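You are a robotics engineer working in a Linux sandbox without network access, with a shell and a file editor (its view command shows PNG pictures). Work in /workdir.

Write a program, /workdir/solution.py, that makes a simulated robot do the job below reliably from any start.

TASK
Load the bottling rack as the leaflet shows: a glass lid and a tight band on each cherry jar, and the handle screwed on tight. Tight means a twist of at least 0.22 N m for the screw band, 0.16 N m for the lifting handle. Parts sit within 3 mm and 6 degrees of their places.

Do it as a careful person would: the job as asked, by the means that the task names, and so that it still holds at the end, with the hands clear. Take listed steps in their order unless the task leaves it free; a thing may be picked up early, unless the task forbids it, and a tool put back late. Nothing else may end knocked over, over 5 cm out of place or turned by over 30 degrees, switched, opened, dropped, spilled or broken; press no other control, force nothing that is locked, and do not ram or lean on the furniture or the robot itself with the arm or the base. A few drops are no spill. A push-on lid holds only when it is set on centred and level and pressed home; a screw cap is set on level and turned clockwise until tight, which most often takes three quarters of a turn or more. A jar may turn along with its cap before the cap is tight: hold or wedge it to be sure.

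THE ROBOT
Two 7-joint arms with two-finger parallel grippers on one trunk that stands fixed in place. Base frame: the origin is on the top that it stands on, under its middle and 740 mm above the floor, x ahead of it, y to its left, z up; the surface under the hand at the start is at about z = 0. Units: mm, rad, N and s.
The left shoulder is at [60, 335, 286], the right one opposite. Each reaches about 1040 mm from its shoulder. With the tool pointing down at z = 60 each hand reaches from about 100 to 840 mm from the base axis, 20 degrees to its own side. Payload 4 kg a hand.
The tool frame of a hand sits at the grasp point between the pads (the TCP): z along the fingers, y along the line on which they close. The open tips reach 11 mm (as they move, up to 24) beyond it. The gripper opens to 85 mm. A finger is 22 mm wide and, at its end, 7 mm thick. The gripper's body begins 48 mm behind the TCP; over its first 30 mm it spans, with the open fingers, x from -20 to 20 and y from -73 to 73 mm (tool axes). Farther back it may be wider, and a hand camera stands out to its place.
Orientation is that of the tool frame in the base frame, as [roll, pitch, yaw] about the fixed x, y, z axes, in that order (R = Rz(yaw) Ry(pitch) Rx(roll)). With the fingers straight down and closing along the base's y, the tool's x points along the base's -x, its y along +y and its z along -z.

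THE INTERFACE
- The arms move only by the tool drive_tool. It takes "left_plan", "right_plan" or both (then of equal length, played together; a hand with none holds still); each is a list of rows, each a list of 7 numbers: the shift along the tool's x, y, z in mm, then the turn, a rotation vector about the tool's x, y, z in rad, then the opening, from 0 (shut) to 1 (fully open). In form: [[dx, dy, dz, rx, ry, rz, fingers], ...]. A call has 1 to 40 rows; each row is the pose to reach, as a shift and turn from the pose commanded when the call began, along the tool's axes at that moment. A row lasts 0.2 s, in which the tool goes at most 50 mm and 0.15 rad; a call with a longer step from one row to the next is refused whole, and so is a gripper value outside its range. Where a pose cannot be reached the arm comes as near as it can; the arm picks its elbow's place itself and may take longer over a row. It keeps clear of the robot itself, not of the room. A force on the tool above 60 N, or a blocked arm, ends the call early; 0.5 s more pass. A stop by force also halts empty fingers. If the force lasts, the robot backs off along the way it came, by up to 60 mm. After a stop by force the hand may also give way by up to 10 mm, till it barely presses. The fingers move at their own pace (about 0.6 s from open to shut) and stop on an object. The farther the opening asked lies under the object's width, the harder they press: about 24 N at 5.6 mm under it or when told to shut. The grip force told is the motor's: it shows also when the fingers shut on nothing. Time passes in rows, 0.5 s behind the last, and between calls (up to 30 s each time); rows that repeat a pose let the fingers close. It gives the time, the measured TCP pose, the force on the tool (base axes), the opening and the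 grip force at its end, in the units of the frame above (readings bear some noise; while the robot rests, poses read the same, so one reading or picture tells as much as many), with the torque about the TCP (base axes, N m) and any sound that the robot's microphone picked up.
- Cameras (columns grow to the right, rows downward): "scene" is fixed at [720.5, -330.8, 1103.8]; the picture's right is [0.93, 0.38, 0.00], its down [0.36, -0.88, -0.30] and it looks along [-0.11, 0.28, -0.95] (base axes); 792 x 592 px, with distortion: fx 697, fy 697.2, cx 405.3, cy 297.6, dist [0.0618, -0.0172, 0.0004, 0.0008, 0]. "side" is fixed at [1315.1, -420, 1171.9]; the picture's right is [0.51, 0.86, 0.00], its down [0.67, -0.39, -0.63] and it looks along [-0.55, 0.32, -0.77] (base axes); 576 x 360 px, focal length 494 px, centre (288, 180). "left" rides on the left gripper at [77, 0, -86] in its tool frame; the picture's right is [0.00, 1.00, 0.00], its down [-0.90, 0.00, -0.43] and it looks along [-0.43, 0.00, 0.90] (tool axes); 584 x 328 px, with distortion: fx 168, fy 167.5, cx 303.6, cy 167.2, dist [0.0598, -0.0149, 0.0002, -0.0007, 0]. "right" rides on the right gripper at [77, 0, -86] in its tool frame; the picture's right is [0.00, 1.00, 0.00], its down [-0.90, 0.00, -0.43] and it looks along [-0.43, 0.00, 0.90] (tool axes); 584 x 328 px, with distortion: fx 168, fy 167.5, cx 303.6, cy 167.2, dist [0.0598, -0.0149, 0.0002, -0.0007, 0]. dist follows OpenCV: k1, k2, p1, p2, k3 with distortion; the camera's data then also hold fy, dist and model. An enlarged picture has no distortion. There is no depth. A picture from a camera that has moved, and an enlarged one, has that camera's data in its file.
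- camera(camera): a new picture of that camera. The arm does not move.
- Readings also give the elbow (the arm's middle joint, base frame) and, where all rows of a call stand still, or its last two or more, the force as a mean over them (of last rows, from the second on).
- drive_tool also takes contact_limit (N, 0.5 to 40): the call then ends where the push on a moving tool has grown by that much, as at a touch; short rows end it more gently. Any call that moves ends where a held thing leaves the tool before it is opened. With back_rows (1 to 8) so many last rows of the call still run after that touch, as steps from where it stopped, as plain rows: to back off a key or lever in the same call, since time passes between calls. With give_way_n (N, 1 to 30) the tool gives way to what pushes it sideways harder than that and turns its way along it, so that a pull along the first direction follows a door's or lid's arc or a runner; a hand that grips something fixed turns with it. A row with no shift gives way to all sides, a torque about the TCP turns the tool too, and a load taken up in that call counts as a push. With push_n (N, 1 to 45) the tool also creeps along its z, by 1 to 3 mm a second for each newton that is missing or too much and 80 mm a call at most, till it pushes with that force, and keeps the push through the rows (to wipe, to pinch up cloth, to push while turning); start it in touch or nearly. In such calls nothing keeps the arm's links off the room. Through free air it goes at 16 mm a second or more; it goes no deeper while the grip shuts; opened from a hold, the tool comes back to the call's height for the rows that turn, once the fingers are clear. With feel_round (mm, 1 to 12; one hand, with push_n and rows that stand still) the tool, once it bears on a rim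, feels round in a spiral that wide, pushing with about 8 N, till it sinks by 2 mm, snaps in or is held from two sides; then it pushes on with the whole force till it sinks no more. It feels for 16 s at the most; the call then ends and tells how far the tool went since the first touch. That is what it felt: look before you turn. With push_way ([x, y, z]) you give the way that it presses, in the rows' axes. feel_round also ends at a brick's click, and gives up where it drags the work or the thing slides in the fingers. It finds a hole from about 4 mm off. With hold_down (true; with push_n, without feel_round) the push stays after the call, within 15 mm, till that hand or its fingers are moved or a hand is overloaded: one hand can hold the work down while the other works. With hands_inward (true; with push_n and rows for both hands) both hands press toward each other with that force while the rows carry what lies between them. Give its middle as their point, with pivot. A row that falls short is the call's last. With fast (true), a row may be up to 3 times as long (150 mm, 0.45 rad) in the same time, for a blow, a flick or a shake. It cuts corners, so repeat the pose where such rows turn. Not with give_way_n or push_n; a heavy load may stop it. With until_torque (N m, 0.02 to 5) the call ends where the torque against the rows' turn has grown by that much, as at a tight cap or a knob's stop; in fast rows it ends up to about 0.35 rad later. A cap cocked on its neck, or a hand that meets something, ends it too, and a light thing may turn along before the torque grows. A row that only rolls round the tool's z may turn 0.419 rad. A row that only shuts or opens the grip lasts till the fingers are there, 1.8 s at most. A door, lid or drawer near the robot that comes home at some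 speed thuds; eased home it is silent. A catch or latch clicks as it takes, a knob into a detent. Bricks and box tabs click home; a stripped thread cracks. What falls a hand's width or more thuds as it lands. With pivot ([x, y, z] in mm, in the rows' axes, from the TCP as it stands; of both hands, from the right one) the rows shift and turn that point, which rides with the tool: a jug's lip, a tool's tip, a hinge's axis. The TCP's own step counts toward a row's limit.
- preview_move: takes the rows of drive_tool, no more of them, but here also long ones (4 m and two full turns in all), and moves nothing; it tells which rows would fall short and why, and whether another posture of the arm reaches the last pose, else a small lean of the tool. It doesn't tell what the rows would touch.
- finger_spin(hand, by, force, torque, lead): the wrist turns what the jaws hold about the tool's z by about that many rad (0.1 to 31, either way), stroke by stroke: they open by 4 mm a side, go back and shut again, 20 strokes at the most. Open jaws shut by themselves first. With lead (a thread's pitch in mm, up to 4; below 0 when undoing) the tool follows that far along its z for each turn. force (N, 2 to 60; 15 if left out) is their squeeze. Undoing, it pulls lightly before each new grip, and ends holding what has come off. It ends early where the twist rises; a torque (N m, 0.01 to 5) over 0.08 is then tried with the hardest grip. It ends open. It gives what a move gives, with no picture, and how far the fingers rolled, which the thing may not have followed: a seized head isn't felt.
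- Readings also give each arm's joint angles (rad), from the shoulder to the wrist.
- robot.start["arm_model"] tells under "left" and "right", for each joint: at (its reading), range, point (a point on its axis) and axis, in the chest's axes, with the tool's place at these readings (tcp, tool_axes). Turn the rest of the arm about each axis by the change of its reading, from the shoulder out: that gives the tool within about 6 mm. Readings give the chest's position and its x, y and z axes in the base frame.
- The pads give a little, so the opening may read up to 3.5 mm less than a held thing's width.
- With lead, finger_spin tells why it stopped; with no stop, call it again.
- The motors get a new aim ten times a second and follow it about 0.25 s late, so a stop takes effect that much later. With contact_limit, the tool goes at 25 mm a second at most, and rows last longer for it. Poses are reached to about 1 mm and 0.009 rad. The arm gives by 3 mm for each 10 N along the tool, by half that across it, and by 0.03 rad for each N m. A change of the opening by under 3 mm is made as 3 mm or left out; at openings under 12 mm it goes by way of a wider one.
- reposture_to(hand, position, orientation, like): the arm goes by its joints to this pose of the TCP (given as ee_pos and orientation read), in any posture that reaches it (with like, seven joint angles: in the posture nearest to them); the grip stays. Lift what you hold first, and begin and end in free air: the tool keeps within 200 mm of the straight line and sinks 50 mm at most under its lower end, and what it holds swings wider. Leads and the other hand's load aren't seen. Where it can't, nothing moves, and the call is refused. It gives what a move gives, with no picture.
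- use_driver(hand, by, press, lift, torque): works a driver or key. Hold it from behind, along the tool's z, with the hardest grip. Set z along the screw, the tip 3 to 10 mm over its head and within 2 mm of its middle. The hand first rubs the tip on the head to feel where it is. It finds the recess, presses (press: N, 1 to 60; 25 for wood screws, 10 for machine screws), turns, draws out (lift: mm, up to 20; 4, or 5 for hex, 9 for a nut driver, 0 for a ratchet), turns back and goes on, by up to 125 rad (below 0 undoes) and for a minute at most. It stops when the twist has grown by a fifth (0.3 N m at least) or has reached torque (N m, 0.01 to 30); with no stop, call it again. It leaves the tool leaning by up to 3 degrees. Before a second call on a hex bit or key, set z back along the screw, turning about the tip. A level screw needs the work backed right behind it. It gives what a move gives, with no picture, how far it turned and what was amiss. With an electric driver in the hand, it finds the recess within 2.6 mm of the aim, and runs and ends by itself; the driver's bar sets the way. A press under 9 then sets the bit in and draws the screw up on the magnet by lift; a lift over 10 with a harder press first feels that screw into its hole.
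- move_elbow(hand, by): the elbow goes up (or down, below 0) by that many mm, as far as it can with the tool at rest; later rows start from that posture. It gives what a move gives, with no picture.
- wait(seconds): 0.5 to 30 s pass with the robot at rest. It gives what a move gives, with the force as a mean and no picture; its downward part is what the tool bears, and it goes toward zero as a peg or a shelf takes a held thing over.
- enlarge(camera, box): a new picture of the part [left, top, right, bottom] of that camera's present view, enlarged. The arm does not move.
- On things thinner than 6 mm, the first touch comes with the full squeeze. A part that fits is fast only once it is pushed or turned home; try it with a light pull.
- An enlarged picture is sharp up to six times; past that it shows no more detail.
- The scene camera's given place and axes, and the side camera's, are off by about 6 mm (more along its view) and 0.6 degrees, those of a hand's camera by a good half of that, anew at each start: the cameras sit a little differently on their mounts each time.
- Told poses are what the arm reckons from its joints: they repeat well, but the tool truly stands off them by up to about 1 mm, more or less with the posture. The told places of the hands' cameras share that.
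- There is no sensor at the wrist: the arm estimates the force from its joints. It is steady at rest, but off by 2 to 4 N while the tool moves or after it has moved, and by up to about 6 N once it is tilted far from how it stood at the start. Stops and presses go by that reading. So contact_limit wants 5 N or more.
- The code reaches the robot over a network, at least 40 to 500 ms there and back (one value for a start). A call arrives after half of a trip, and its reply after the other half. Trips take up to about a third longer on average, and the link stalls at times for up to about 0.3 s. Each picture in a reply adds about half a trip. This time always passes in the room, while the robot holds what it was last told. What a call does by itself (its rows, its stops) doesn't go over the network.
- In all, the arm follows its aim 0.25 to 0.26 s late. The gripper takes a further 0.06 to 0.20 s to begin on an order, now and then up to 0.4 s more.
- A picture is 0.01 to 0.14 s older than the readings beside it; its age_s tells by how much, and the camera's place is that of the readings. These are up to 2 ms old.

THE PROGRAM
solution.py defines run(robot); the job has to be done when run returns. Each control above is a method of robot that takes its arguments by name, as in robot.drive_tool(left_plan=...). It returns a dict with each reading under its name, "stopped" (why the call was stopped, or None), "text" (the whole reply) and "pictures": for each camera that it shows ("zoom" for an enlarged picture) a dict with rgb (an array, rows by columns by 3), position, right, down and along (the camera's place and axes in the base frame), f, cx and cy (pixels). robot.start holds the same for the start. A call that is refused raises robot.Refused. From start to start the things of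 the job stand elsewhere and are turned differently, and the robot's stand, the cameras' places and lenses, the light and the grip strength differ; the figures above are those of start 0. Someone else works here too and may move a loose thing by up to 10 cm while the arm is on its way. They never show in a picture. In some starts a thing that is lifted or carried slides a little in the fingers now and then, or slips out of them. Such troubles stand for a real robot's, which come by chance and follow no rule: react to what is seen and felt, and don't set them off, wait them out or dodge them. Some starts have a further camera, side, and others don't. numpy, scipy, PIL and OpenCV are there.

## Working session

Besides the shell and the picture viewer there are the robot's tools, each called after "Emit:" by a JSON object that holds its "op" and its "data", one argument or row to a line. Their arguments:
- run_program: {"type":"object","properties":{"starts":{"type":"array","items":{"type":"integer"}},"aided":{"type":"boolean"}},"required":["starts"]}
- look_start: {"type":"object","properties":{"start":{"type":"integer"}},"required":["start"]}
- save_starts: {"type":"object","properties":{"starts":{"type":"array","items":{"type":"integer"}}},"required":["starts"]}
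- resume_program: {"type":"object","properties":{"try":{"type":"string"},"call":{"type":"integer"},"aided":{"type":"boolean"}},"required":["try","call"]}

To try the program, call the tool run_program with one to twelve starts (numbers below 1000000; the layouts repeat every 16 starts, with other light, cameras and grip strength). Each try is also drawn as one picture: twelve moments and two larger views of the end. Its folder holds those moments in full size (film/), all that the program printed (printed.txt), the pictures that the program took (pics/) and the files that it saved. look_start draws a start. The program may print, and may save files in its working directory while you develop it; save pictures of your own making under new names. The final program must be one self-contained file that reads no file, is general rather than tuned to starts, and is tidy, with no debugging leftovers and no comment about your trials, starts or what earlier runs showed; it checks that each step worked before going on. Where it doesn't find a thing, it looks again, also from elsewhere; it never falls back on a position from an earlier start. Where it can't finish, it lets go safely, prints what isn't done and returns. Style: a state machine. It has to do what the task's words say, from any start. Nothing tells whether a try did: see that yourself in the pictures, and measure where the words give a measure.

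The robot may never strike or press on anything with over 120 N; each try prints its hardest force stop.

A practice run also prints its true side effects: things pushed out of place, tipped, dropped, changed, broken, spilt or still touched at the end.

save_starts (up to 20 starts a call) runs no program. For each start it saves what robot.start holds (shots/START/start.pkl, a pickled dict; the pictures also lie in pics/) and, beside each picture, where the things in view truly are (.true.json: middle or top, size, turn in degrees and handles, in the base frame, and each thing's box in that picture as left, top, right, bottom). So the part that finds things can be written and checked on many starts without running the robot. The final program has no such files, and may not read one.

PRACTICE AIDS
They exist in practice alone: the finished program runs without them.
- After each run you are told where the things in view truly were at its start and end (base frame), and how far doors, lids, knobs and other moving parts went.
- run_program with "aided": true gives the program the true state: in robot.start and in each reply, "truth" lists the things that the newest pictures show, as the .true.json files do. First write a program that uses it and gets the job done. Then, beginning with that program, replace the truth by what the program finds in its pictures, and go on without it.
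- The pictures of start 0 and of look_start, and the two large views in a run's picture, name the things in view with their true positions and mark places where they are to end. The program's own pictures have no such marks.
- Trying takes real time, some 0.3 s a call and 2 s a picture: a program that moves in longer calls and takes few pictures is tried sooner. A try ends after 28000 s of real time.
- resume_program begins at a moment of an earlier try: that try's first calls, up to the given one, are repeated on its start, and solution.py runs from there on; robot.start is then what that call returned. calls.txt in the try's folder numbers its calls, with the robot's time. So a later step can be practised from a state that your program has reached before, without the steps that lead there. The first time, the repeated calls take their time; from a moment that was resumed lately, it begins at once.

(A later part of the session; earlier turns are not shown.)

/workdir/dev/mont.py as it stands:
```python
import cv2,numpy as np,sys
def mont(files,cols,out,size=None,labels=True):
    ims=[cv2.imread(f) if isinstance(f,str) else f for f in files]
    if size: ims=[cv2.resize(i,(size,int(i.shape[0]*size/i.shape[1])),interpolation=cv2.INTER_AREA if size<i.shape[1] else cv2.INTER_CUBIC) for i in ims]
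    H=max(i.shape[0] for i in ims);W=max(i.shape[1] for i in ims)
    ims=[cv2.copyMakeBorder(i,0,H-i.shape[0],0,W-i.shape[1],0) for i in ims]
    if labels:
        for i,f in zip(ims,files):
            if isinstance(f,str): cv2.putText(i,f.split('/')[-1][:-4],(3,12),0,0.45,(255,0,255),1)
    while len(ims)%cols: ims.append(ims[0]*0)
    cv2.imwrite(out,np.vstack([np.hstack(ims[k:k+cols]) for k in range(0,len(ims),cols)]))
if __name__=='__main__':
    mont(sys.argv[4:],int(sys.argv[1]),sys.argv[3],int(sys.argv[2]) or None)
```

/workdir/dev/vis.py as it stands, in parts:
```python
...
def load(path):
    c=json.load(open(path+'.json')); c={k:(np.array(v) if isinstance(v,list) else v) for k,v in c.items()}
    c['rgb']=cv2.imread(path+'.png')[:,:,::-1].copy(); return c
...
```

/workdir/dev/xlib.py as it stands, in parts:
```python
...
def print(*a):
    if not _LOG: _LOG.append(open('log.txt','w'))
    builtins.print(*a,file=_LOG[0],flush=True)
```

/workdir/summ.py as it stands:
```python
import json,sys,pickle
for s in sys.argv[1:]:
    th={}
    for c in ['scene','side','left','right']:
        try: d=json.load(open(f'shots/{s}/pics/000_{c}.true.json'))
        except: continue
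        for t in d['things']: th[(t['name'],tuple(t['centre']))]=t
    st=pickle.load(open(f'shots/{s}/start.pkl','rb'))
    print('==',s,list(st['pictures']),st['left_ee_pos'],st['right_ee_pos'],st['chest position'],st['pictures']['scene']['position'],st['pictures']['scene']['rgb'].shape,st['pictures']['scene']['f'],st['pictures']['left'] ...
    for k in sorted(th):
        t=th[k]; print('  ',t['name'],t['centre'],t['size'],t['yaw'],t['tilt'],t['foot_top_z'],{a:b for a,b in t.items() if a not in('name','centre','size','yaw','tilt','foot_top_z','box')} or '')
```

```bash
cd /workdir; cat dev/e6.py; ls shots/0 shots/0/pics; cat shots/0/pics/*scene.json; echo; cat shots/0/pics/*scene.true.json | head -80
```

```text
def run(robot):
    x=X(robot); x.r0=robot.start['pictures']; h='right'; C=[430,-44]; tot=[0]
    def tr(name,near=None):
        T=x.truth(name,near,False)[0]; K=[t for t in x.st['truth'] if t['name']=='bottling rack'][0]
        print('   ',name,T['centre'],'yaw',T['yaw'],'tilt',T['tilt'],'rack',K['centre'][:2],K['yaw'],'| tool %.1f'%np.degrees(x.st[h+'_orientation'][2]),'z',x.st[h+'_ee_pos'][2],'Tz',x.st[h+'_ft_torque'][2],'F',x.st[h+'_wrist_force'],'j7',x.st[h+'_joint angles'][6],'t',x.st['t'])
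    def snd(r):
        for l in r['text'].split('\n'):
            if not l.startswith(('t:','left','right','chest')): print('  >',l[:100])
    x.go('left',[400,330,330])
    def pick(P,z,R0=DOWN,op=0.85,zz=150):
        x.go(h,[*P,zz],R0,op=op); x.go(h,[*P,z]); x.grip(h,0,None); x.go(h,[*P,zz],step=25)
    def put(P,z0,z,R0=DOWN,lim=8,zz=150):
        x.go(h,[*P,zz],R0,step=40); x.go(h,[*P,z0],step=25); x.go(h,[*P,z0])
        x.go(h,[*P,z],step=3,contact_limit=lim,tag='put')
    for P,yaw,Q in [([240,-84],0,[474,-88]),([266,9],-25,[474,0]),([130,-84],0,[386,0]),([149,95],-21,[386,-88])]:
        pick(P,68,Rz(D(yaw))@DOWN,zz=170); put(Q,68+24,66,zz=170); x.grip(h,0.72,None); x.go(h,[*Q,170]); tr('jar',np.array(Q))
    Q=[386,-88]
    pick([467,-166],38,op=0.7); put(Q,38+69+12,38+69-6); x.grip(h,0.62,None); x.go(h,[*Q,150]); tr('lid',np.array(Q))
    R=Rz(D(20))@DOWN
    pick([668,-119],37); put(Q,37+88,37+55,R); tr('band',np.array(Q))
    def turn(a,step,lead,**kw):
        r=x.roll(h,a,dz=a/2/np.pi*lead,step=step,**kw); return r
    turn(2*np.pi,0.4,5); tr('band',np.array(Q)); x.grip(h,0.75,None); x.roll(h,-2*np.pi); x.grip(h,0,None); tr('band',np.array(Q))
    for k in range(3): turn(0.6,0.2,5); tr('band',np.array(Q))
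    for k in range(17):
        snd(turn(0.13,0.13,5)); tr('band',np.array(Q))
    x.grip(h,0.75,None); tr('band',np.array(Q)); x.go(h,[*Q,190]); x.roll(h,-3.6)
    pick([580,71],132,op=0.5,zz=235); x.zoom(h,[580,71,160],70); put(C,160,130,zz=235); x.roll(h,0.01); tr('handle')
    for k in range(3):
        turn(2*np.pi,0.4,1.25); tr('handle'); x.grip(h,1,None); x.roll(h,-2*np.pi); x.grip(h,0,None)
    stop=False
    for k in range(8):
        for j in range(2):
            r=turn(np.pi/2,0.1,1.25,until_torque=0.4); tr('handle')
            if r['stopped']: stop=True; break
        if stop: break
        x.grip(h,1,None); x.roll(h,-np.pi); x.grip(h,0,None)
    for k in range(8):
        snd(turn(0.07,0.07,1.25)); tr('handle')
    x.grip(h,0.6); tr('handle')
shots/0:
pics
start.pkl

shots/0/pics:
000_left.json
000_left.png
000_left.true.json
000_right.json
000_right.png
000_right.true.json
000_scene.json
000_scene.png
000_scene.true.json
000_side.json
000_side.png
000_side.true.json
{"position": [720.5, -330.8, 1103.8], "right": [0.9267, 0.3758, 0.0], "down": [0.3589, -0.8849, -0.2968], "along": [-0.1115, 0.2751, -0.9549], "f": 697.0, "cx": 405.3, "cy": 297.6, "fy": 697.2, "dist": [0.0618, -0.0172, 0.0004, 0.0008, 0], "model": "radial", "age_s": 0.029}
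{"time_s": 0.0, "things": [{"name": "bottling rack", "centre": [430.0, -44.0, 22.0], "size": [160.0, 160.0, 24.0], "yaw": 0.0, "tilt": 0, "foot_top_z": [10.0, 34.0], "box": [244, 223, 367, 337]}, {"name": "cherry jar", "centre": [107.0, 71.0, 46.0], "size": [58.0, 50.0, 72.0], "yaw": 56.0, "tilt": 0, "foot_top_z": [10.0, 82.0], "box": [135, 122, 178, 170]}, {"name": "glass seal lid", "centre": [509.0, 102.0, 17.0], "size": [43.0, 43.0, 14.0], "yaw": 84.0, "tilt": 0, "foot_top_z": [10.0, 24.0], "box": [372, 205, 398, 231]}, {"name": "cherry jar", "centre": [399.0, 88.0, 46.0], "size": [58.0, 50.0, 72.0], "yaw": 8.0, "tilt": 0, "foot_top_z": [10.0, 82.0], "box": [302, 174, 338, 219]}, {"name": "glass seal lid", "centre": [476.0, -176.0, 14.0], "size": [43.0, 43.0, 14.0], "yaw": 173.0, "tilt": 31, "foot_top_z": [-5.0, 32.0], "box": [285, 349, 312, 377]}, {"name": "cherry jar", "centre": [130.0, -84.0, 46.0], "size": [58.0, 50.0, 72.0], "yaw": 0.0, "tilt": 0, "foot_top_z": [10.0, 82.0], "box": [101, 207, 146, 237]}, {"name": "glass seal lid", "centre": [691.0, 86.0, 17.0], "size": [43.0, 43.0, 14.0], "yaw": 85.0, "tilt": 0, "foot_top_z": [10.0, 24.0], "box": [471, 251, 498, 277]}, {"name": "cherry jar", "centre": [240.0, -84.0, 46.0], "size": [58.0, 50.0, 72.0], "yaw": 0.0, "tilt": 0, "foot_top_z": [10.0, 82.0], "box": [172, 232, 207, 270]}, {"name": "glass seal lid", "centre": [670.0, 10.0, 17.0], "size": [43.0, 43.0, 14.0], "yaw": 4.0, "tilt": 0, "foot_top_z": [10.0, 24.0], "box": [442, 288, 469, 315]}, {"name": "screw band", "centre": [668.0, -119.0, 21.0], "size": [52.0, 52.0, 21.0], "yaw": 0.0, "tilt": 0, "foot_top_z": [10.0, 31.0], "box": [409, 357, 443, 391]}, {"name": "screw band", "centre": [799.0, 99.0, 20.0], "size": [52.0, 52.0, 21.0], "yaw": 155.0, "tilt": 12, "foot_top_z":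 [3.0, 38.0], "box": [532, 264, 567, 298]}, {"name": "screw band", "centre": [806.0, -9.0, 19.0], "size": [52.0, 52.0, 21.0], "yaw": 99.0, "tilt": 21, "foot_top_z": [-1.0, 40.0], "box": [514, 326, 550, 359]}, {"name": "screw band", "centre": [756.0, -119.0, 21.0], "size": [52.0, 52.0, 21.0], "yaw": 0.0, "tilt": 0, "foot_top_z": [10.0, 31.0], "box": [461, 377, 496, 413]}, {"name": "lifting handle", "centre": [580.0, 71.0, 70.0], "size": [68.0, 18.0, 120.0], "yaw": 0.0, "tilt": 0, "foot_top_z": [10.0, 130.0], "box": [396, 212, 442, 256]}, {"name": "bottling board", "centre": [430.0, -24.0, 11.0], "size": [740.0, 290.0, 22.0], "yaw": 0.0, "tilt": 0, "foot_top_z": [0.0, 22.0], "box": [68, 122, 553, 439]}, {"name": "bottling rack leaflet", "centre": [773.0, 260.0, 133.0], "size": [420.0, 193.0, 265.0], "yaw": 0.0, "tilt": 0, "foot_top_z": [0.0, 265.0], "box": [429, 26, 773, 289]}]}
```

View /workdir/start0/pics/000_scene.png

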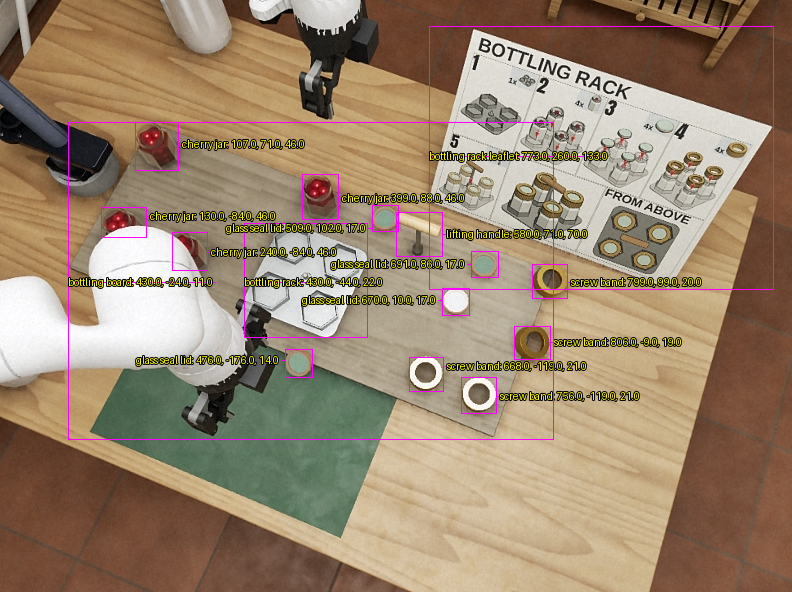

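```bash
cd /workdir; python3 summ.py $(seq 0 15) | awk '/==/{print $1,$2} !/==/{print}' | sed -e 's/\.0//g' -e 's/\[43, 43, 14\]//; s/\[58, 50, 72\]//; s/\[52, 52, 21\]//; s/\[68, 18, 120\]//' -e 's/glass seal lid/L/; s/cherry jar/J/; s/screw band/B/; s/lifting handle/H/; s/bottling rack leaflet/leaf/; s/bottling rack/RACK/; s/bottling board/board/' | sed -e 's/\[[-0-9]*, [-0-9]*\] *$//' -e 's/\[160, 160, 24\]//; s/\[740, 290, 22\]//; s/\[420, 193, 265\]//' | tr -s ' ' | tr -d ',' | awk '/==/{printf "\n%s ",$0; next}{printf "%s|",$0}'; python3 dev/mont.py 4 480 /tmp/m.png $(for i in $(seq 0 15); do echo shots/$i/pics/000_scene.png; done)
```

```text
== 0  board [430 -24 11] 0 0 | RACK [430 -44 22] 0 0 | leaf [773 260 133] 0 0 | J [107 71 46] 56 0 | J [130 -84 46] 0 0 | J [240 -84 46] 0 0 | J [399 88 46] 8 0 | L [476 -176 14] 173 31 | L [509 102 17] 84 0 | L [670 10 17] 4 0 | L [691 86 17] 85 0 | H [580 71 70] 0 0 | B [668 -119 21] 0 0 | B [756 -119 21] 0 0 | B [799 99 20] 155 12 | B [806 -9 19] 99 21 |
== 1  board [430 -24 11] 0 0 | RACK [430 -44 22] 0 0 | J [130 -84 46] 0 0 | J [147 97 46] -3 0 | J [240 -84 46] 0 0 | J [296 97 46] -167 0 | L [486 144 7] 38 0 | L [580 -119 17] 0 0 | L [681 -13 17] -145 0 | L [686 65 17] 45 0 | H [580 71 70] 0 0 | B [668 -119 21] 0 0 | B [796 49 21] -167 0 | B [820 -44 16] 27 13 | B [824 -172 15] 44 12 |
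== 2  board [430 -24 11] 0 0 | RACK [430 -44 22] 0 0 | J [130 -84 46] 0 0 | J [143 140 42] 129 17 | J [240 -84 46] 0 0 | J [283 36 46] -120 0 | L [465 87 17] -68 0 | L [587 -58 17] 20 0 | L [673 8 17] 173 0 | L [678 104 17] -44 0 | H [580 71 70] 0 0 | B [668 -119 21] 0 0 | B [756 71 21] 0 0 | B [786 -39 21] 60 0 | B [819 -164 16] 173 12 |
== 3  board [430 -24 11] 0 0 | RACK [401 -10 22] -123 0 | J [130 -84 46] 0 0 | J [189 118 46] 70 0 | J [240 -84 46] 0 0 | J [240 36 46] 0 0 | L [563 127 15] -173 37 | L [571 -68 17] 171 0 | L [668 -24 17] 0 0 | L [668 71 17] 0 0 | H [580 71 70] 0 0 | B [668 -119 21] 0 0 | B [737 94 21] 155 0 | B [777 -1 21] 71 0 | B [826 -148 15] 119 12 |
== 4  board [430 -24 11] 0 0 | RACK [430 -44 22] 0 0 | leaf [800 246 133] 1 0 | J [130 -84 46] 0 0 | J [197 120 46] 43 0 | J [240 -84 46] 0 0 | J [331 96 46] 147 0 | L [481 -193 7] -46 0 | L [506 136 12] 106 20 | L [668 -24 17] 0 0 | L [684 105 17] 6 0 | H [580 71 70] 0 0 | B [747 85 21] 93 0 | B [756 -119 21] 0 0 | B [799 -12 21] 150 0 | B [828 -102 11] -82 0 |
== 5  board [430 -24 11] 0 0 | RACK [394 -42 22] -78 0 | J [130 -84 46] 0 0 | J [137 104 46] 117 0 | J [240 -84 46] 0 0 | J [243 70 46] -103 0 | L [325 117 17] -32 0 | L [492 -211 7] 93 0 | L [663 94 17] -136 0 | L [665 -5 17] -51 0 | H [580 71 70] 0 0 | B [668 -119 21] 0 0 | B [756 -24 21] 0 0 | B [789 50 21] -11 0 | B [831 -117 11] 85 0 |
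== 6  board [430 -24 11] 0 0 | RACK [430 -44 22] 0 0 | J [130 -84 46] 0 0 | J [136 69 46] 167 0 | J [240 -84 46] 0 0 | J [331 108 46] 159 0 | L [580 -119 17] 0 0 | L [601 -37 17] -56 0 | L [668 -24 17] 0 0 | L [668 71 17] 0 0 | H [580 71 70] 0 0 | B [668 -119 21] 0 0 | B [778 74 21] 21 0 | B [781 -26 21] 168 0 | B [818 -148 16] 100 14 |
== 7  board [430 -24 11] 0 0 | RACK [416 31 22] -87 0 | leaf [805 243 133] -1 0 | J [130 -84 46] 0 0 | J [177 153 40] 157 13 | J [240 -84 46] 0 0 | J [271 56 46] 68 0 | L [490 -186 9] -141 7 | L [555 -45 17] 109 0 | L [668 -24 17] 0 0 | L [678 32 17] -177 0 | H [580 71 70] 0 0 | B [668 -119 21] 0 0 | B [755 -44 21] -176 0 | B [782 76 21] 155 0 | B [855 -129 11] 113 0 |
== 8  board [326 220 11] -90 0 | RACK [306 220 22] -90 0 | leaf [610 -155 133] -88 0 | J [266 410 46] -90 0 | J [266 520 46] -90 0 | J [425 502 46] 39 0 | J [446 189 46] -166 0 | L [184 146 17] 28 0 | L [317 -51 17] 100 0 | L [421 -18 17] -90 0 | L [494 280 7] 160 0 | H [421 70 70] -90 0 | B [211 -181 11] 122 0 | B [231 -18 21] -90 0 | B [320 -165 17] -122 15 | B [440 -106 21] 127 0 |
== 9  board [430 -24 11] 0 0 | RACK [430 -44 22] 0 0 | J [130 -84 46] 0 0 | J [130 36 46] 0 0 | J [210 135 43] -148 21 | J [240 -84 46] 0 0 | L [458 89 17] -154 0 | L [580 -119 17] 0 0 | L [677 -35 17] 160 0 | L [684 113 17] -20 0 | H [580 71 70] 0 0 | B [668 -119 21] 0 0 | B [756 71 21] 0 0 | B [772 -25 21] -103 0 | B [829 -117 11] 0 0 |
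== 10  board [430 -24 11] 0 0 | RACK [430 -44 22] 0 0 | J [130 -84 46] 0 0 | J [149 95 46] 159 0 | J [240 -84 46] 0 0 | J [266 9 46] -25 0 | L [313 87 17] 110 0 | L [467 -166 17] 154 0 | L [668 -24 17] 0 0 | L [691 99 17] 107 0 | H [580 71 70] 0 0 | B [668 -119 21] 0 0 | B [756 -119 21] 0 0 | B [756 -24 21] 0 0 | B [756 71 21] 0 0 |
== 11  board [430 -24 11] 0 0 | RACK [421 -29 22] -110 0 | J [130 -84 46] 0 0 | J [183 68 46] -5 0 | J [240 -84 46] 0 0 | J [499 140 42] -94 16 | L [480 -196 7] -154 0 | L [604 -26 17] -104 0 | L [668 71 17] 0 0 | L [701 -33 17] -1 0 | H [580 71 70] 0 0 | B [668 -119 21] 0 0 | B [743 92 21] -53 0 | B [810 -17 18] -26 18 | B [815 -141 17] 172 15 |
== 12  board [430 -24 11] 0 0 | RACK [430 -44 22] 0 0 | J [130 -84 46] 0 0 | J [195 118 46] -19 0 | J [240 -84 46] 0 0 | J [401 88 46] 152 0 | L [321 78 17] 27 0 | L [488 -206 7] -162 0 | L [668 -24 17] 0 0 | L [688 36 17] 4 0 | H [580 71 70] 0 0 | B [668 -119 21] 0 0 | B [756 -119 21] 0 0 | B [757 1 21] 90 0 | B [816 100 17] -126 15 |
== 13  board [430 -24 11] 0 0 | RACK [430 -44 22] 0 0 | J [120 40 46] -90 0 | J [130 -84 46] 0 0 | J [240 -84 46] 0 0 | J [315 88 46] -99 0 | L [487 -183 12] 86 21 | L [575 9 17] 142 0 | L [673 51 17] -7 0 | L [698 -32 17] 86 0 | H [580 71 70] 0 0 | B [668 -119 21] 0 0 | B [756 103 21] -28 0 | B [799 -49 21] -96 0 | B [820 -139 16] -151 13 |
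== 14  board [430 -24 11] 0 0 | RACK [385 13 22] 86 0 | J [111 107 46] 120 0 | J [130 -84 46] 0 0 | J [216 62 46] 23 0 | J [240 -84 46] 0 0 | L [470 149 7] 143 0 | L [580 -119 17] 0 0 | L [668 -24 17] 0 0 | L [672 61 17] 84 0 | H [580 71 70] 0 0 | B [668 -119 21] 0 0 | B [766 -18 21] 57 0 | B [767 105 21] -49 0 | B [853 -141 11] 162 0 |
== 15  board [430 -24 11] 0 0 | RACK [419 138 18] 10 5 | leaf [830 261 133] 0 0 | J [111 119 46] 127 0 | J [130 -84 46] 0 0 | J [240 -84 46] 0 0 | J [455 -33 46] 108 0 | L [471 -148 17] 138 0 | L [562 -6 17] -133 0 | L [668 -24 17] 0 0 | L [668 71 17] 0 0 | H [580 71 70] 0 0 | B [668 -119 21] 0 0 | B [788 111 18] 79 19 | B [810 1 18] -61 18 | B [824 -114 16] -146 12 |
```

View /tmp/m.png

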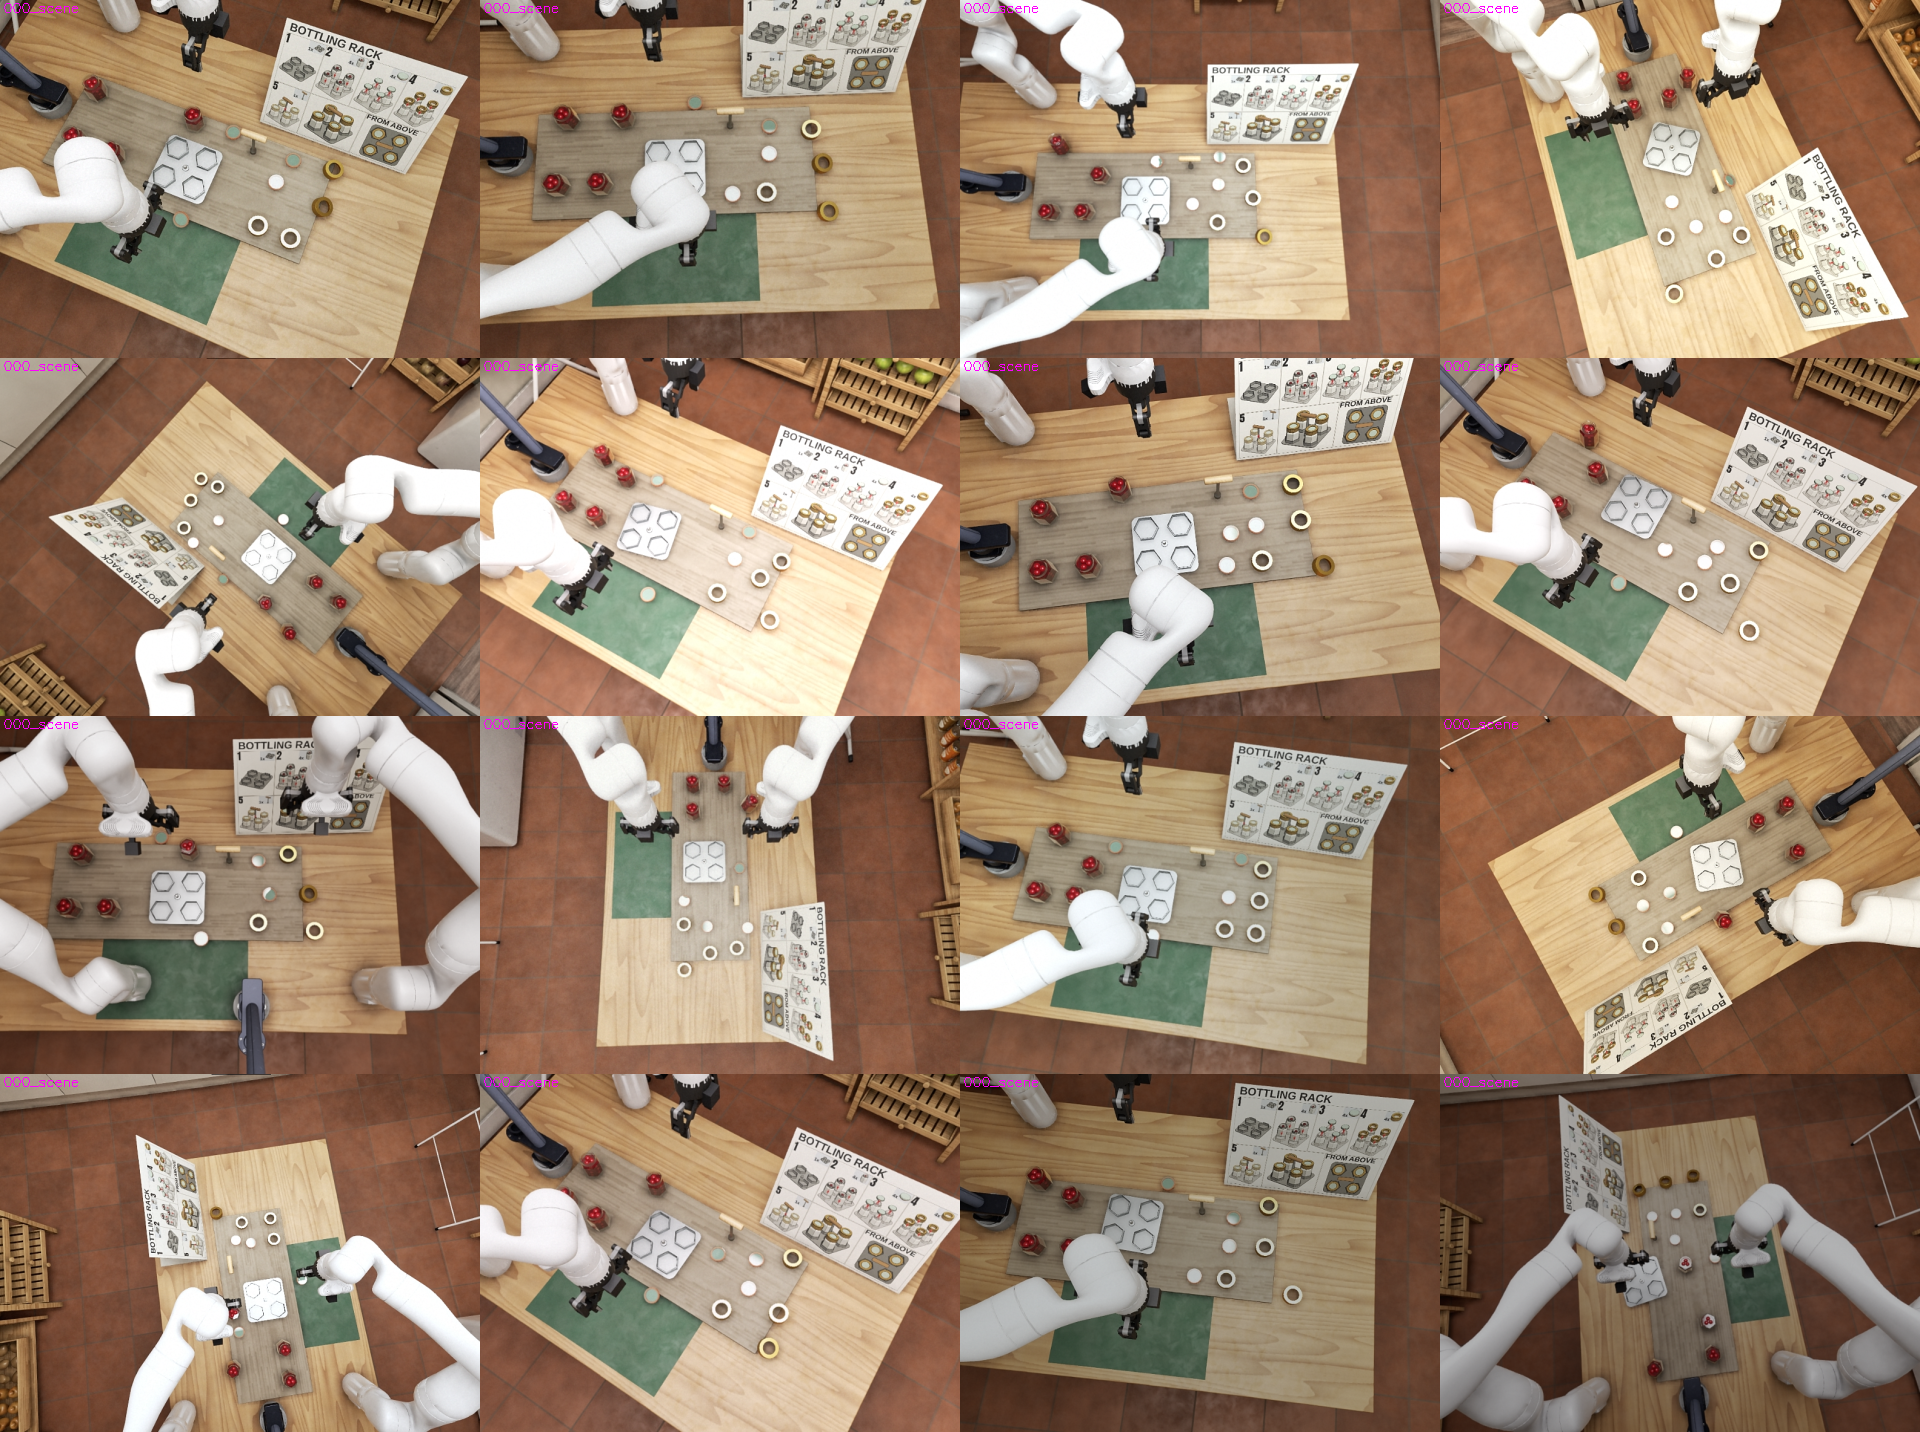

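```bash
cd /workdir; python3 - <<'E'
import pickle,numpy as np
np.set_printoptions(precision=3,suppress=True,linewidth=150)
st=pickle.load(open('shots/0/start.pkl','rb'))
print(st.keys())
for h in ('left','right'):
    m=st['arm_model'][h]
    for k,v in m.items(): print(h,k,np.array(v).tolist())
for c,p in st['pictures'].items(): print(c,{k:v for k,v in p.items() if k!='rgb'})
print(st['text'])
E
python3 - <<'E'
import pickle,numpy as np
for s in range(32):
    st=pickle.load(open(f'/workdir/shots/{s}/start.pkl','rb'))
    print(s,st['left_ee_pos'],st['right_ee_pos'],st['chest position'],st['chest axes'][0],np.round(st['pictures']['scene']['position']),st['pictures']['scene']['f'],st['pictures']['left']['f'],st['pictures']['right']['f'])
E
```

```text
dict_keys(['stopped', 'text', 't', 'left_ee_pos', 'left_orientation', 'left_wrist_force', 'left_ft_torque', 'left_grip_width', 'left_gripper_force', 'left_joint angles', 'left_elbow', 'right_ee_pos', 'right_orientation', 'right_wrist_force', 'right_ft_torque', 'right_grip_width', 'right_gripper_force', 'right_joint angles', 'right_elbow', 'chest position', 'chest axes', 'pictures', 'arm_model'])
left at [-0.06161, 0.36949, -0.75381, 1.49243, 0.25534, 1.37933, 2.43439]
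left range [[-3.05433, 3.05433], [-2.19911, 2.19911], [-3.05433, 3.05433], [0.03491, 2.53073], [-3.05433, 3.05433], [-2.04204, 2.04204], [-3.05433, 3.05433]]
left point [[60.0, 330.0, -128.3], [59.7, 335.4, 0.0], [135.1, 346.4, 196.2], [207.2, 346.2, 394.0], [359.0, 208.4, 356.1], [438.0, 140.7, 336.0], [438.1, 140.6, 168.6]]
left axis [[0.0, 0.0, -1.0], [-0.0615, 0.9981, 0.0], [0.3604, 0.0222, 0.9325], [0.5922, 0.7669, -0.2472], [0.7467, -0.6376, -0.1894], [0.6495, 0.7604, 0.0008], [0.0012, 0.0, -1.0]]
left slides [False, False, False, False, False, False, False]
left tcp [438.3, 140.6, 26.5]
left tool_axes [[-1.0, -0.0002, -0.0012], [-0.0002, 1.0, 0.0], [0.0012, 0.0, -1.0]]
right at [-0.55397, 0.57631, -1.21475, 1.53257, 0.54437, 1.41127, 2.44643]
right range [[-3.05433, 3.05433], [-2.19911, 2.19911], [-3.05433, 3.05433], [0.03491, 2.53073], [-3.05433, 3.05433], [-2.04204, 2.04204], [-3.05433, 3.05433]]
right point [[60.0, -330.0, -128.3], [57.2, -334.6, 0.0], [151.3, -400.3, 176.4], [245.7, -456.1, 356.1], [400.8, -319.8, 326.5], [481.0, -252.8, 309.7], [481.1, -252.6, 142.3]]
right axis [[0.0, 0.0, 1.0], [0.526, 0.8505, 0.0], [-0.4634, 0.2866, -0.8385], [-0.485, 0.7099, 0.5107], [-0.7588, -0.6319, 0.1578], [-0.64, 0.7683, -0.0007], [-0.0012, -0.0001, 1.0]]
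right slides [False, False, False, False, False, False, False]
right tcp [481.3, -252.6, 0.2]
right tool_axes [[-1.0, 0.0006, -0.0012], [0.0006, 1.0, 0.0001], [0.0012, 0.0001, -1.0]]
scene {'position': array([ 720.5, -330.8, 1103.8]), 'right': array([0.927, 0.376, 0.   ]), 'down': array([ 0.359, -0.885, -0.297]), 'along': array([-0.112,  0.275, -0.955]), 'f': 697.0, 'cx': 405.3, 'cy': 297.6, 'fy': 697.2, 'dist': array([ 0.062, -0.017,  0.   ,  0.001,  0.   ]), 'model': 'radial', 'age_s': 0.029}
right {'position': array([ 403.8, -252.7,  372.8]), 'right': array([-0.   ,  1.   ,  0.001]), 'down': array([0.902, 0.   , 0.431]), 'along': array([ 0.431,  0.001, -0.902]), 'f': 168.0, 'cx': 303.6, 'cy': 167.2, 'fy': 167.5, 'dist': array([ 0.06 , -0.015,  0.   , -0.001,  0.   ]), 'model': 'radial', 'age_s': 0.028}
left {'position': array([362.1, 139.6, 397.6]), 'right': array([-0.001,  1.   ,  0.   ]), 'down': array([0.902, 0.001, 0.431]), 'along': array([ 0.431,  0.001, -0.902]), 'f': 168.0, 'cx': 303.6, 'cy': 167.2, 'fy': 167.5, 'dist': array([ 0.06 , -0.015,  0.   , -0.001,  0.   ]), 'model': 'radial', 'age_s': 0.043}
side {'position': array([1315.1, -420. , 1171.9]), 'right': array([0.508, 0.862, 0.   ]), 'down': array([ 0.667, -0.393, -0.634]), 'along': array([-0.546,  0.322, -0.774]), 'f': 494.5, 'cx': 288.0, 'cy': 180.0, 'age_s': 0.044}
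t: 0.0
left_ee_pos: [438.3, 140.7, 312.2]
left_orientation: [-3.142, 0.002, 3.141]
left_wrist_force: [0.0, 0.0, 0.0]
left_ft_torque: [0.0, 0.0, 0.0]
left_grip_width: 85.1
left_gripper_force: 0.1
left_joint angles: [-0.061, 0.37, -0.754, 1.492, 0.255, 1.379, 2.435]
left_elbow: [206.9, 345.9, 680.2]
right_ee_pos: [481.3, -252.5, 285.9]
right_orientation: [-3.142, 0.002, 3.142]
right_wrist_force: [0.0, 0.0, 0.0]
right_ft_torque: [0.0, 0.0, 0.0]
right_grip_width: 85.1
right_gripper_force: 0.0
right_joint angles: [-0.553, 0.576, -1.215, 1.532, 0.545, 1.412, 2.447]
right_elbow: [246.0, -455.9, 641.9]
chest position: [0.2, 0.0, 285.7]
chest axes: [[1.0, 0.0004, 0.0], [-0.0004, 1.0, 0.0], [0.0, 0.0, 1.0]]
0 [438.3, 140.7, 312.2] [481.3, -252.5, 285.9] [0.2, 0.0, 285.7] [1.0, 0.0004, 0.0] [ 720. -331. 1104.] 697.0 168.0 168.0
1 [429.4, 164.5, 309.4] [490.7, -234.7, 282.3] [0.0, 0.0, 285.8] [1.0, 0.0, 0.0] [ 561. -326. 1128.] 711.2 168.0 168.0
2 [441.2, 129.4, 330.3] [503.9, -202.7, 282.2] [0.1, 0.0, 285.8] [1.0, 0.0004, 0.0] [ 616. -200. 1160.] 572.0 168.0 168.0
3 [443.1, 121.0, 333.8] [424.3, -176.7, 313.8] [0.1, 0.0, 285.8] [1.0, 0.0004, 0.0] [ 843. -123. 1123.] 608.8 168.0 168.0
4 [494.7, 226.4, 302.0] [421.8, -183.2, 358.9] [0.2, 0.1, 285.9] [1.0, 0.0, 0.0] [ 501.   27. 1124.] 468.2 168.0 168.0
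5 [417.1, 193.8, 355.6] [465.9, -281.3, 294.6] [-0.2, 0.0, 285.9] [1.0, 0.0004, 0.0] [ 810. -338. 1098.] 642.1 168.0 168.0
6 [435.1, 148.6, 323.3] [468.6, -274.9, 264.9] [-0.0, 0.0, 285.9] [1.0, 0.0004, 0.0] [ 514. -355. 1148.] 757.6 168.0 168.0
7 [426.2, 173.6, 306.5] [486.6, -241.9, 273.4] [-0.1, -0.0, 285.9] [1.0, 0.0004, 0.0] [ 772. -301. 1079.] 660.7 168.0 168.0
8 [394.2, 236.5, 330.8] [442.7, -124.4, 322.6] [0.1, 0.1, 285.8] [1.0, 0.0, 0.0] [  74.   26. 1135.] 639.8 168.0 168.0
9 [433.2, 154.8, 302.8] [429.0, -164.7, 305.8] [0.0, -0.0, 285.8] [1.0, 0.0, 0.0] [ 745.   23. 1130.] 497.4 168.0 168.0
10 [433.8, 152.1, 350.2] [491.0, -234.5, 287.0] [-0.1, -0.1, 285.9] [1.0, 0.0004, 0.0] [ 657. -307. 1139.] 660.1 168.0 168.0
11 [422.8, 180.9, 281.2] [432.8, -156.1, 351.0] [-0.1, -0.0, 285.6] [1.0, 0.0004, 0.0] [ 616.   96. 1137.] 557.4 168.0 168.0
12 [443.8, 120.9, 303.8] [502.4, -207.8, 253.8] [-0.1, 0.0, 285.7] [1.0, 0.0004, 0.0] [ 466.   29. 1155.] 465.0 168.0 168.0
13 [427.8, 168.1, 322.4] [483.8, -247.0, 273.3] [-0.2, -0.1, 285.9] [1.0, 0.0004, 0.0] [ 820. -313. 1104.] 701.9 168.0 168.0
14 [417.0, 192.3, 347.5] [489.9, -234.8, 316.3] [-0.0, -0.0, 285.7] [1.0, 0.0004, 0.0] [ 633. -314. 1142.] 682.8 168.0 168.0
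15 [434.7, 148.1, 259.5] [425.1, -175.3, 288.3] [0.0, 0.0, 285.8] [1.0, 0.0, 0.0] [ 230.  -11. 1118.] 486.2 168.0 168.0
16 [360.3, 107.9, 350.7] [478.6, -257.3, 266.9] [-0.1, -0.0, 285.8] [1.0, 0.0004, 0.0] [ 619. -348. 1119.] 697.0 168.0 168.0
17 [422.6, 181.5, 320.4] [400.9, -225.3, 358.0] [-0.3, -0.0, 285.8] [1.0, 0.0004, 0.0] [ 256.  -17. 1109.] 455.1 168.0 168.0
18 [434.6, 149.3, 330.4] [480.7, -253.9, 321.9] [0.2, -0.1, 285.9] [1.0, 0.0004, 0.0] [ 858. -331. 1086.] 707.4 168.0 168.0
19 [444.8, 115.6, 330.4] [482.8, -250.8, 259.5] [-0.0, -0.2, 285.7] [1.0, 0.0004, 0.0] [ 478. -421. 1116.] 785.2 168.0 168.0
20 [439.8, 132.2, 329.6] [497.4, -219.3, 291.6] [-0.1, -0.1, 285.7] [1.0, 0.0004, 0.0] [ 614. -372. 1097.] 697.7 168.0 168.0
21 [430.0, 163.4, 309.0] [484.7, -244.4, 267.1] [-0.1, 0.2, 285.7] [1.0, 0.0004, 0.0] [ 855. -274. 1110.] 683.2 168.0 168.0
22 [439.1, 137.4, 260.1] [430.9, -161.4, 322.1] [0.0, -0.0, 285.8] [1.0, 0.0, 0.0] [ 635. -487. 1100.] 722.8 168.0 168.0
23 [429.8, 163.1, 337.3] [473.0, -267.8, 337.7] [0.1, -0.1, 285.7] [1.0, 0.0004, 0.0] [ 558. -301. 1112.] 697.7 168.0 168.0
24 [489.8, 391.6, 355.7] [361.1, -105.8, 353.9] [0.0, -0.1, 285.9] [1.0, 0.0, 0.0] [ 338.  -46. 1137.] 502.5 168.0 168.0
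25 [437.2, 144.9, 340.2] [410.3, -207.2, 358.8] [0.0, 0.1, 285.6] [1.0, 0.0004, 0.0] [ 810. -378. 1076.] 661.7 168.0 168.0
26 [420.8, 186.1, 337.1] [423.8, -179.1, 335.8] [0.1, 0.0, 285.9] [1.0, 0.0004, 0.0] [ 730.    2. 1137.] 474.5 168.0 168.0
27 [433.4, 153.5, 304.7] [489.6, -236.1, 286.3] [-0.2, 0.1, 285.8] [1.0, 0.0004, 0.0] [ 669. -334. 1120.] 665.7 168.0 168.0
28 [436.8, 143.9, 275.4] [470.3, -272.2, 251.2] [-0.0, -0.0, 285.9] [1.0, 0.0, 0.0] [ 771. -334. 1112.] 711.2 168.0 168.0
29 [416.7, 193.8, 271.4] [497.0, -220.5, 298.1] [0.1, 0.1, 285.9] [1.0, 0.0004, 0.0] [ 756. -153. 1138.] 663.7 168.0 168.0
30 [424.0, 178.0, 283.6] [474.3, -265.3, 257.0] [0.0, -0.1, 285.9] [1.0, 0.0004, 0.0] [ 802. -293. 1118.] 674.6 168.0 168.0
31 [400.2, 226.4, 311.1] [491.0, -234.4, 313.2] [0.0, -0.0, 285.9] [1.0, 0.0004, 0.0] [ 640. -292. 1133.] 670.1 168.0 168.0
```

```bash
cd /workdir; for d in runs/*; do echo $d $(ls $d/pics | grep -c png); done; ls runs/002_start0/pics | grep png | tr '\n' ' '; ls runs/005_start26/pics | grep png | tr '\n' ' '; python3 dev/mont.py 4 480 /tmp/m.png $(ls runs/002_start0/pics/*zoom.png | head -20)
```

```text
runs/002_start0 10
runs/004_start10 20
runs/005_start26 9
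runs/006_start26 8
runs/006_start42 8
runs/006_start58 8
runs/007_start10 4
runs/008_start106 7
runs/008_start26 7
runs/008_start42 7
runs/008_start58 7
runs/008_start74 7
runs/008_start90 7
runs/009_start26 5
runs/009_start42 5
runs/009_start58 5
000_left.png 000_right.png 000_scene.png 000_side.png 001_zoom.png 002_zoom.png 003_zoom.png 004_zoom.png 005_zoom.png 007_left.png 000_left.png 000_right.png 000_scene.png 000_side.png 034_zoom.png 067_zoom.png 081_zoom.png 094_zoom.png 098_zoom.png 
```

View /tmp/m.png

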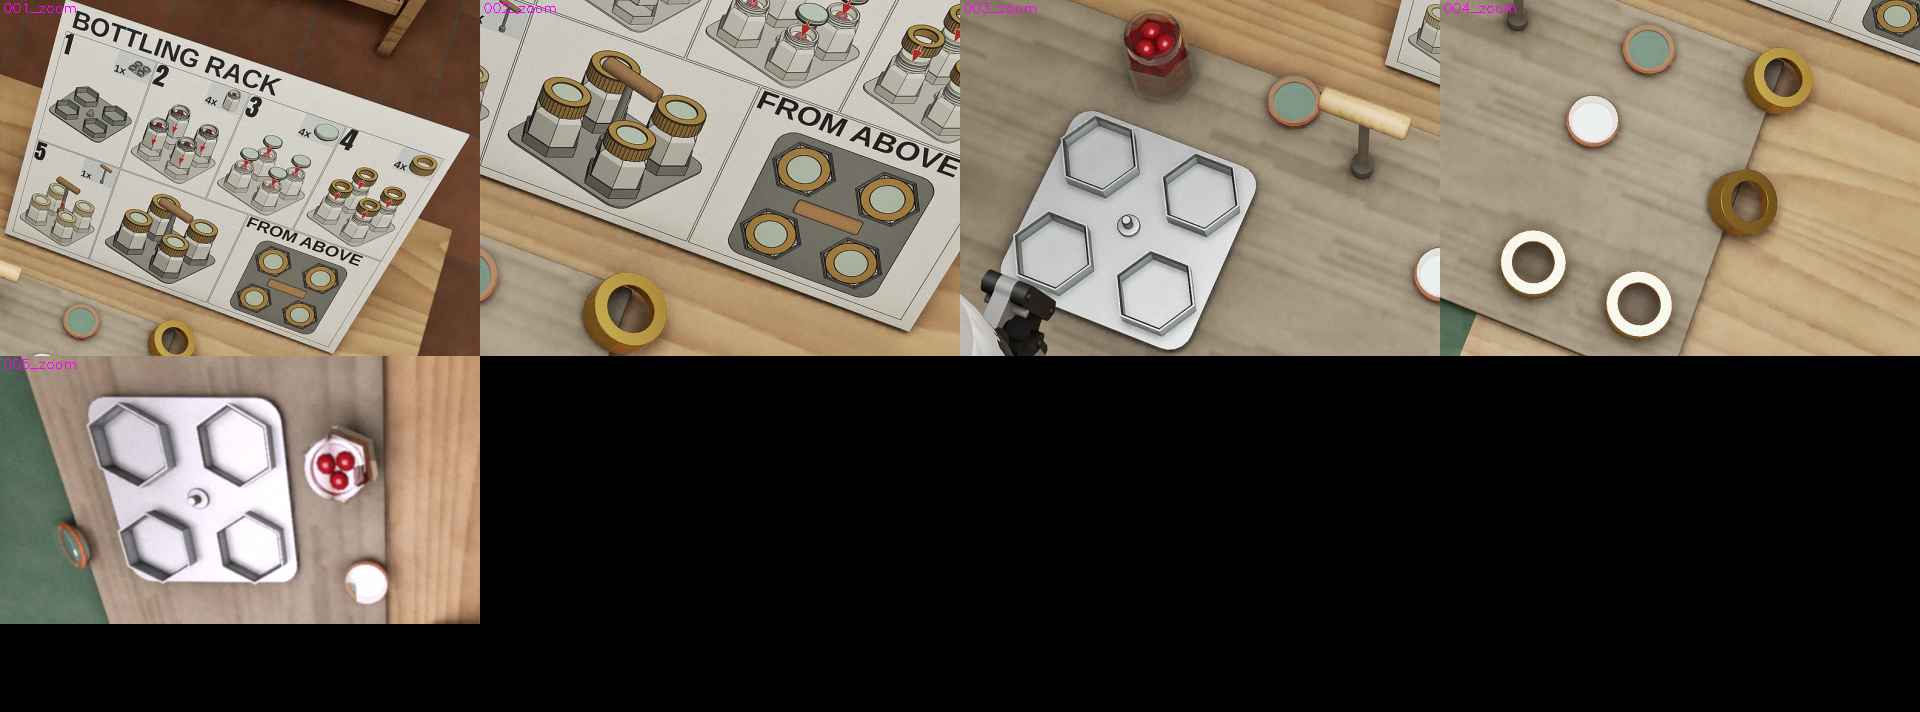

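```bash
cd /workdir; python3 dev/mont.py 3 584 /tmp/m.png $(ls runs/004_start10/pics/*zoom.png | head -12) $(ls runs/005_start26/pics/*zoom.png) runs/009_start26/pics/*zoom.png
```

```text
(no output)
```

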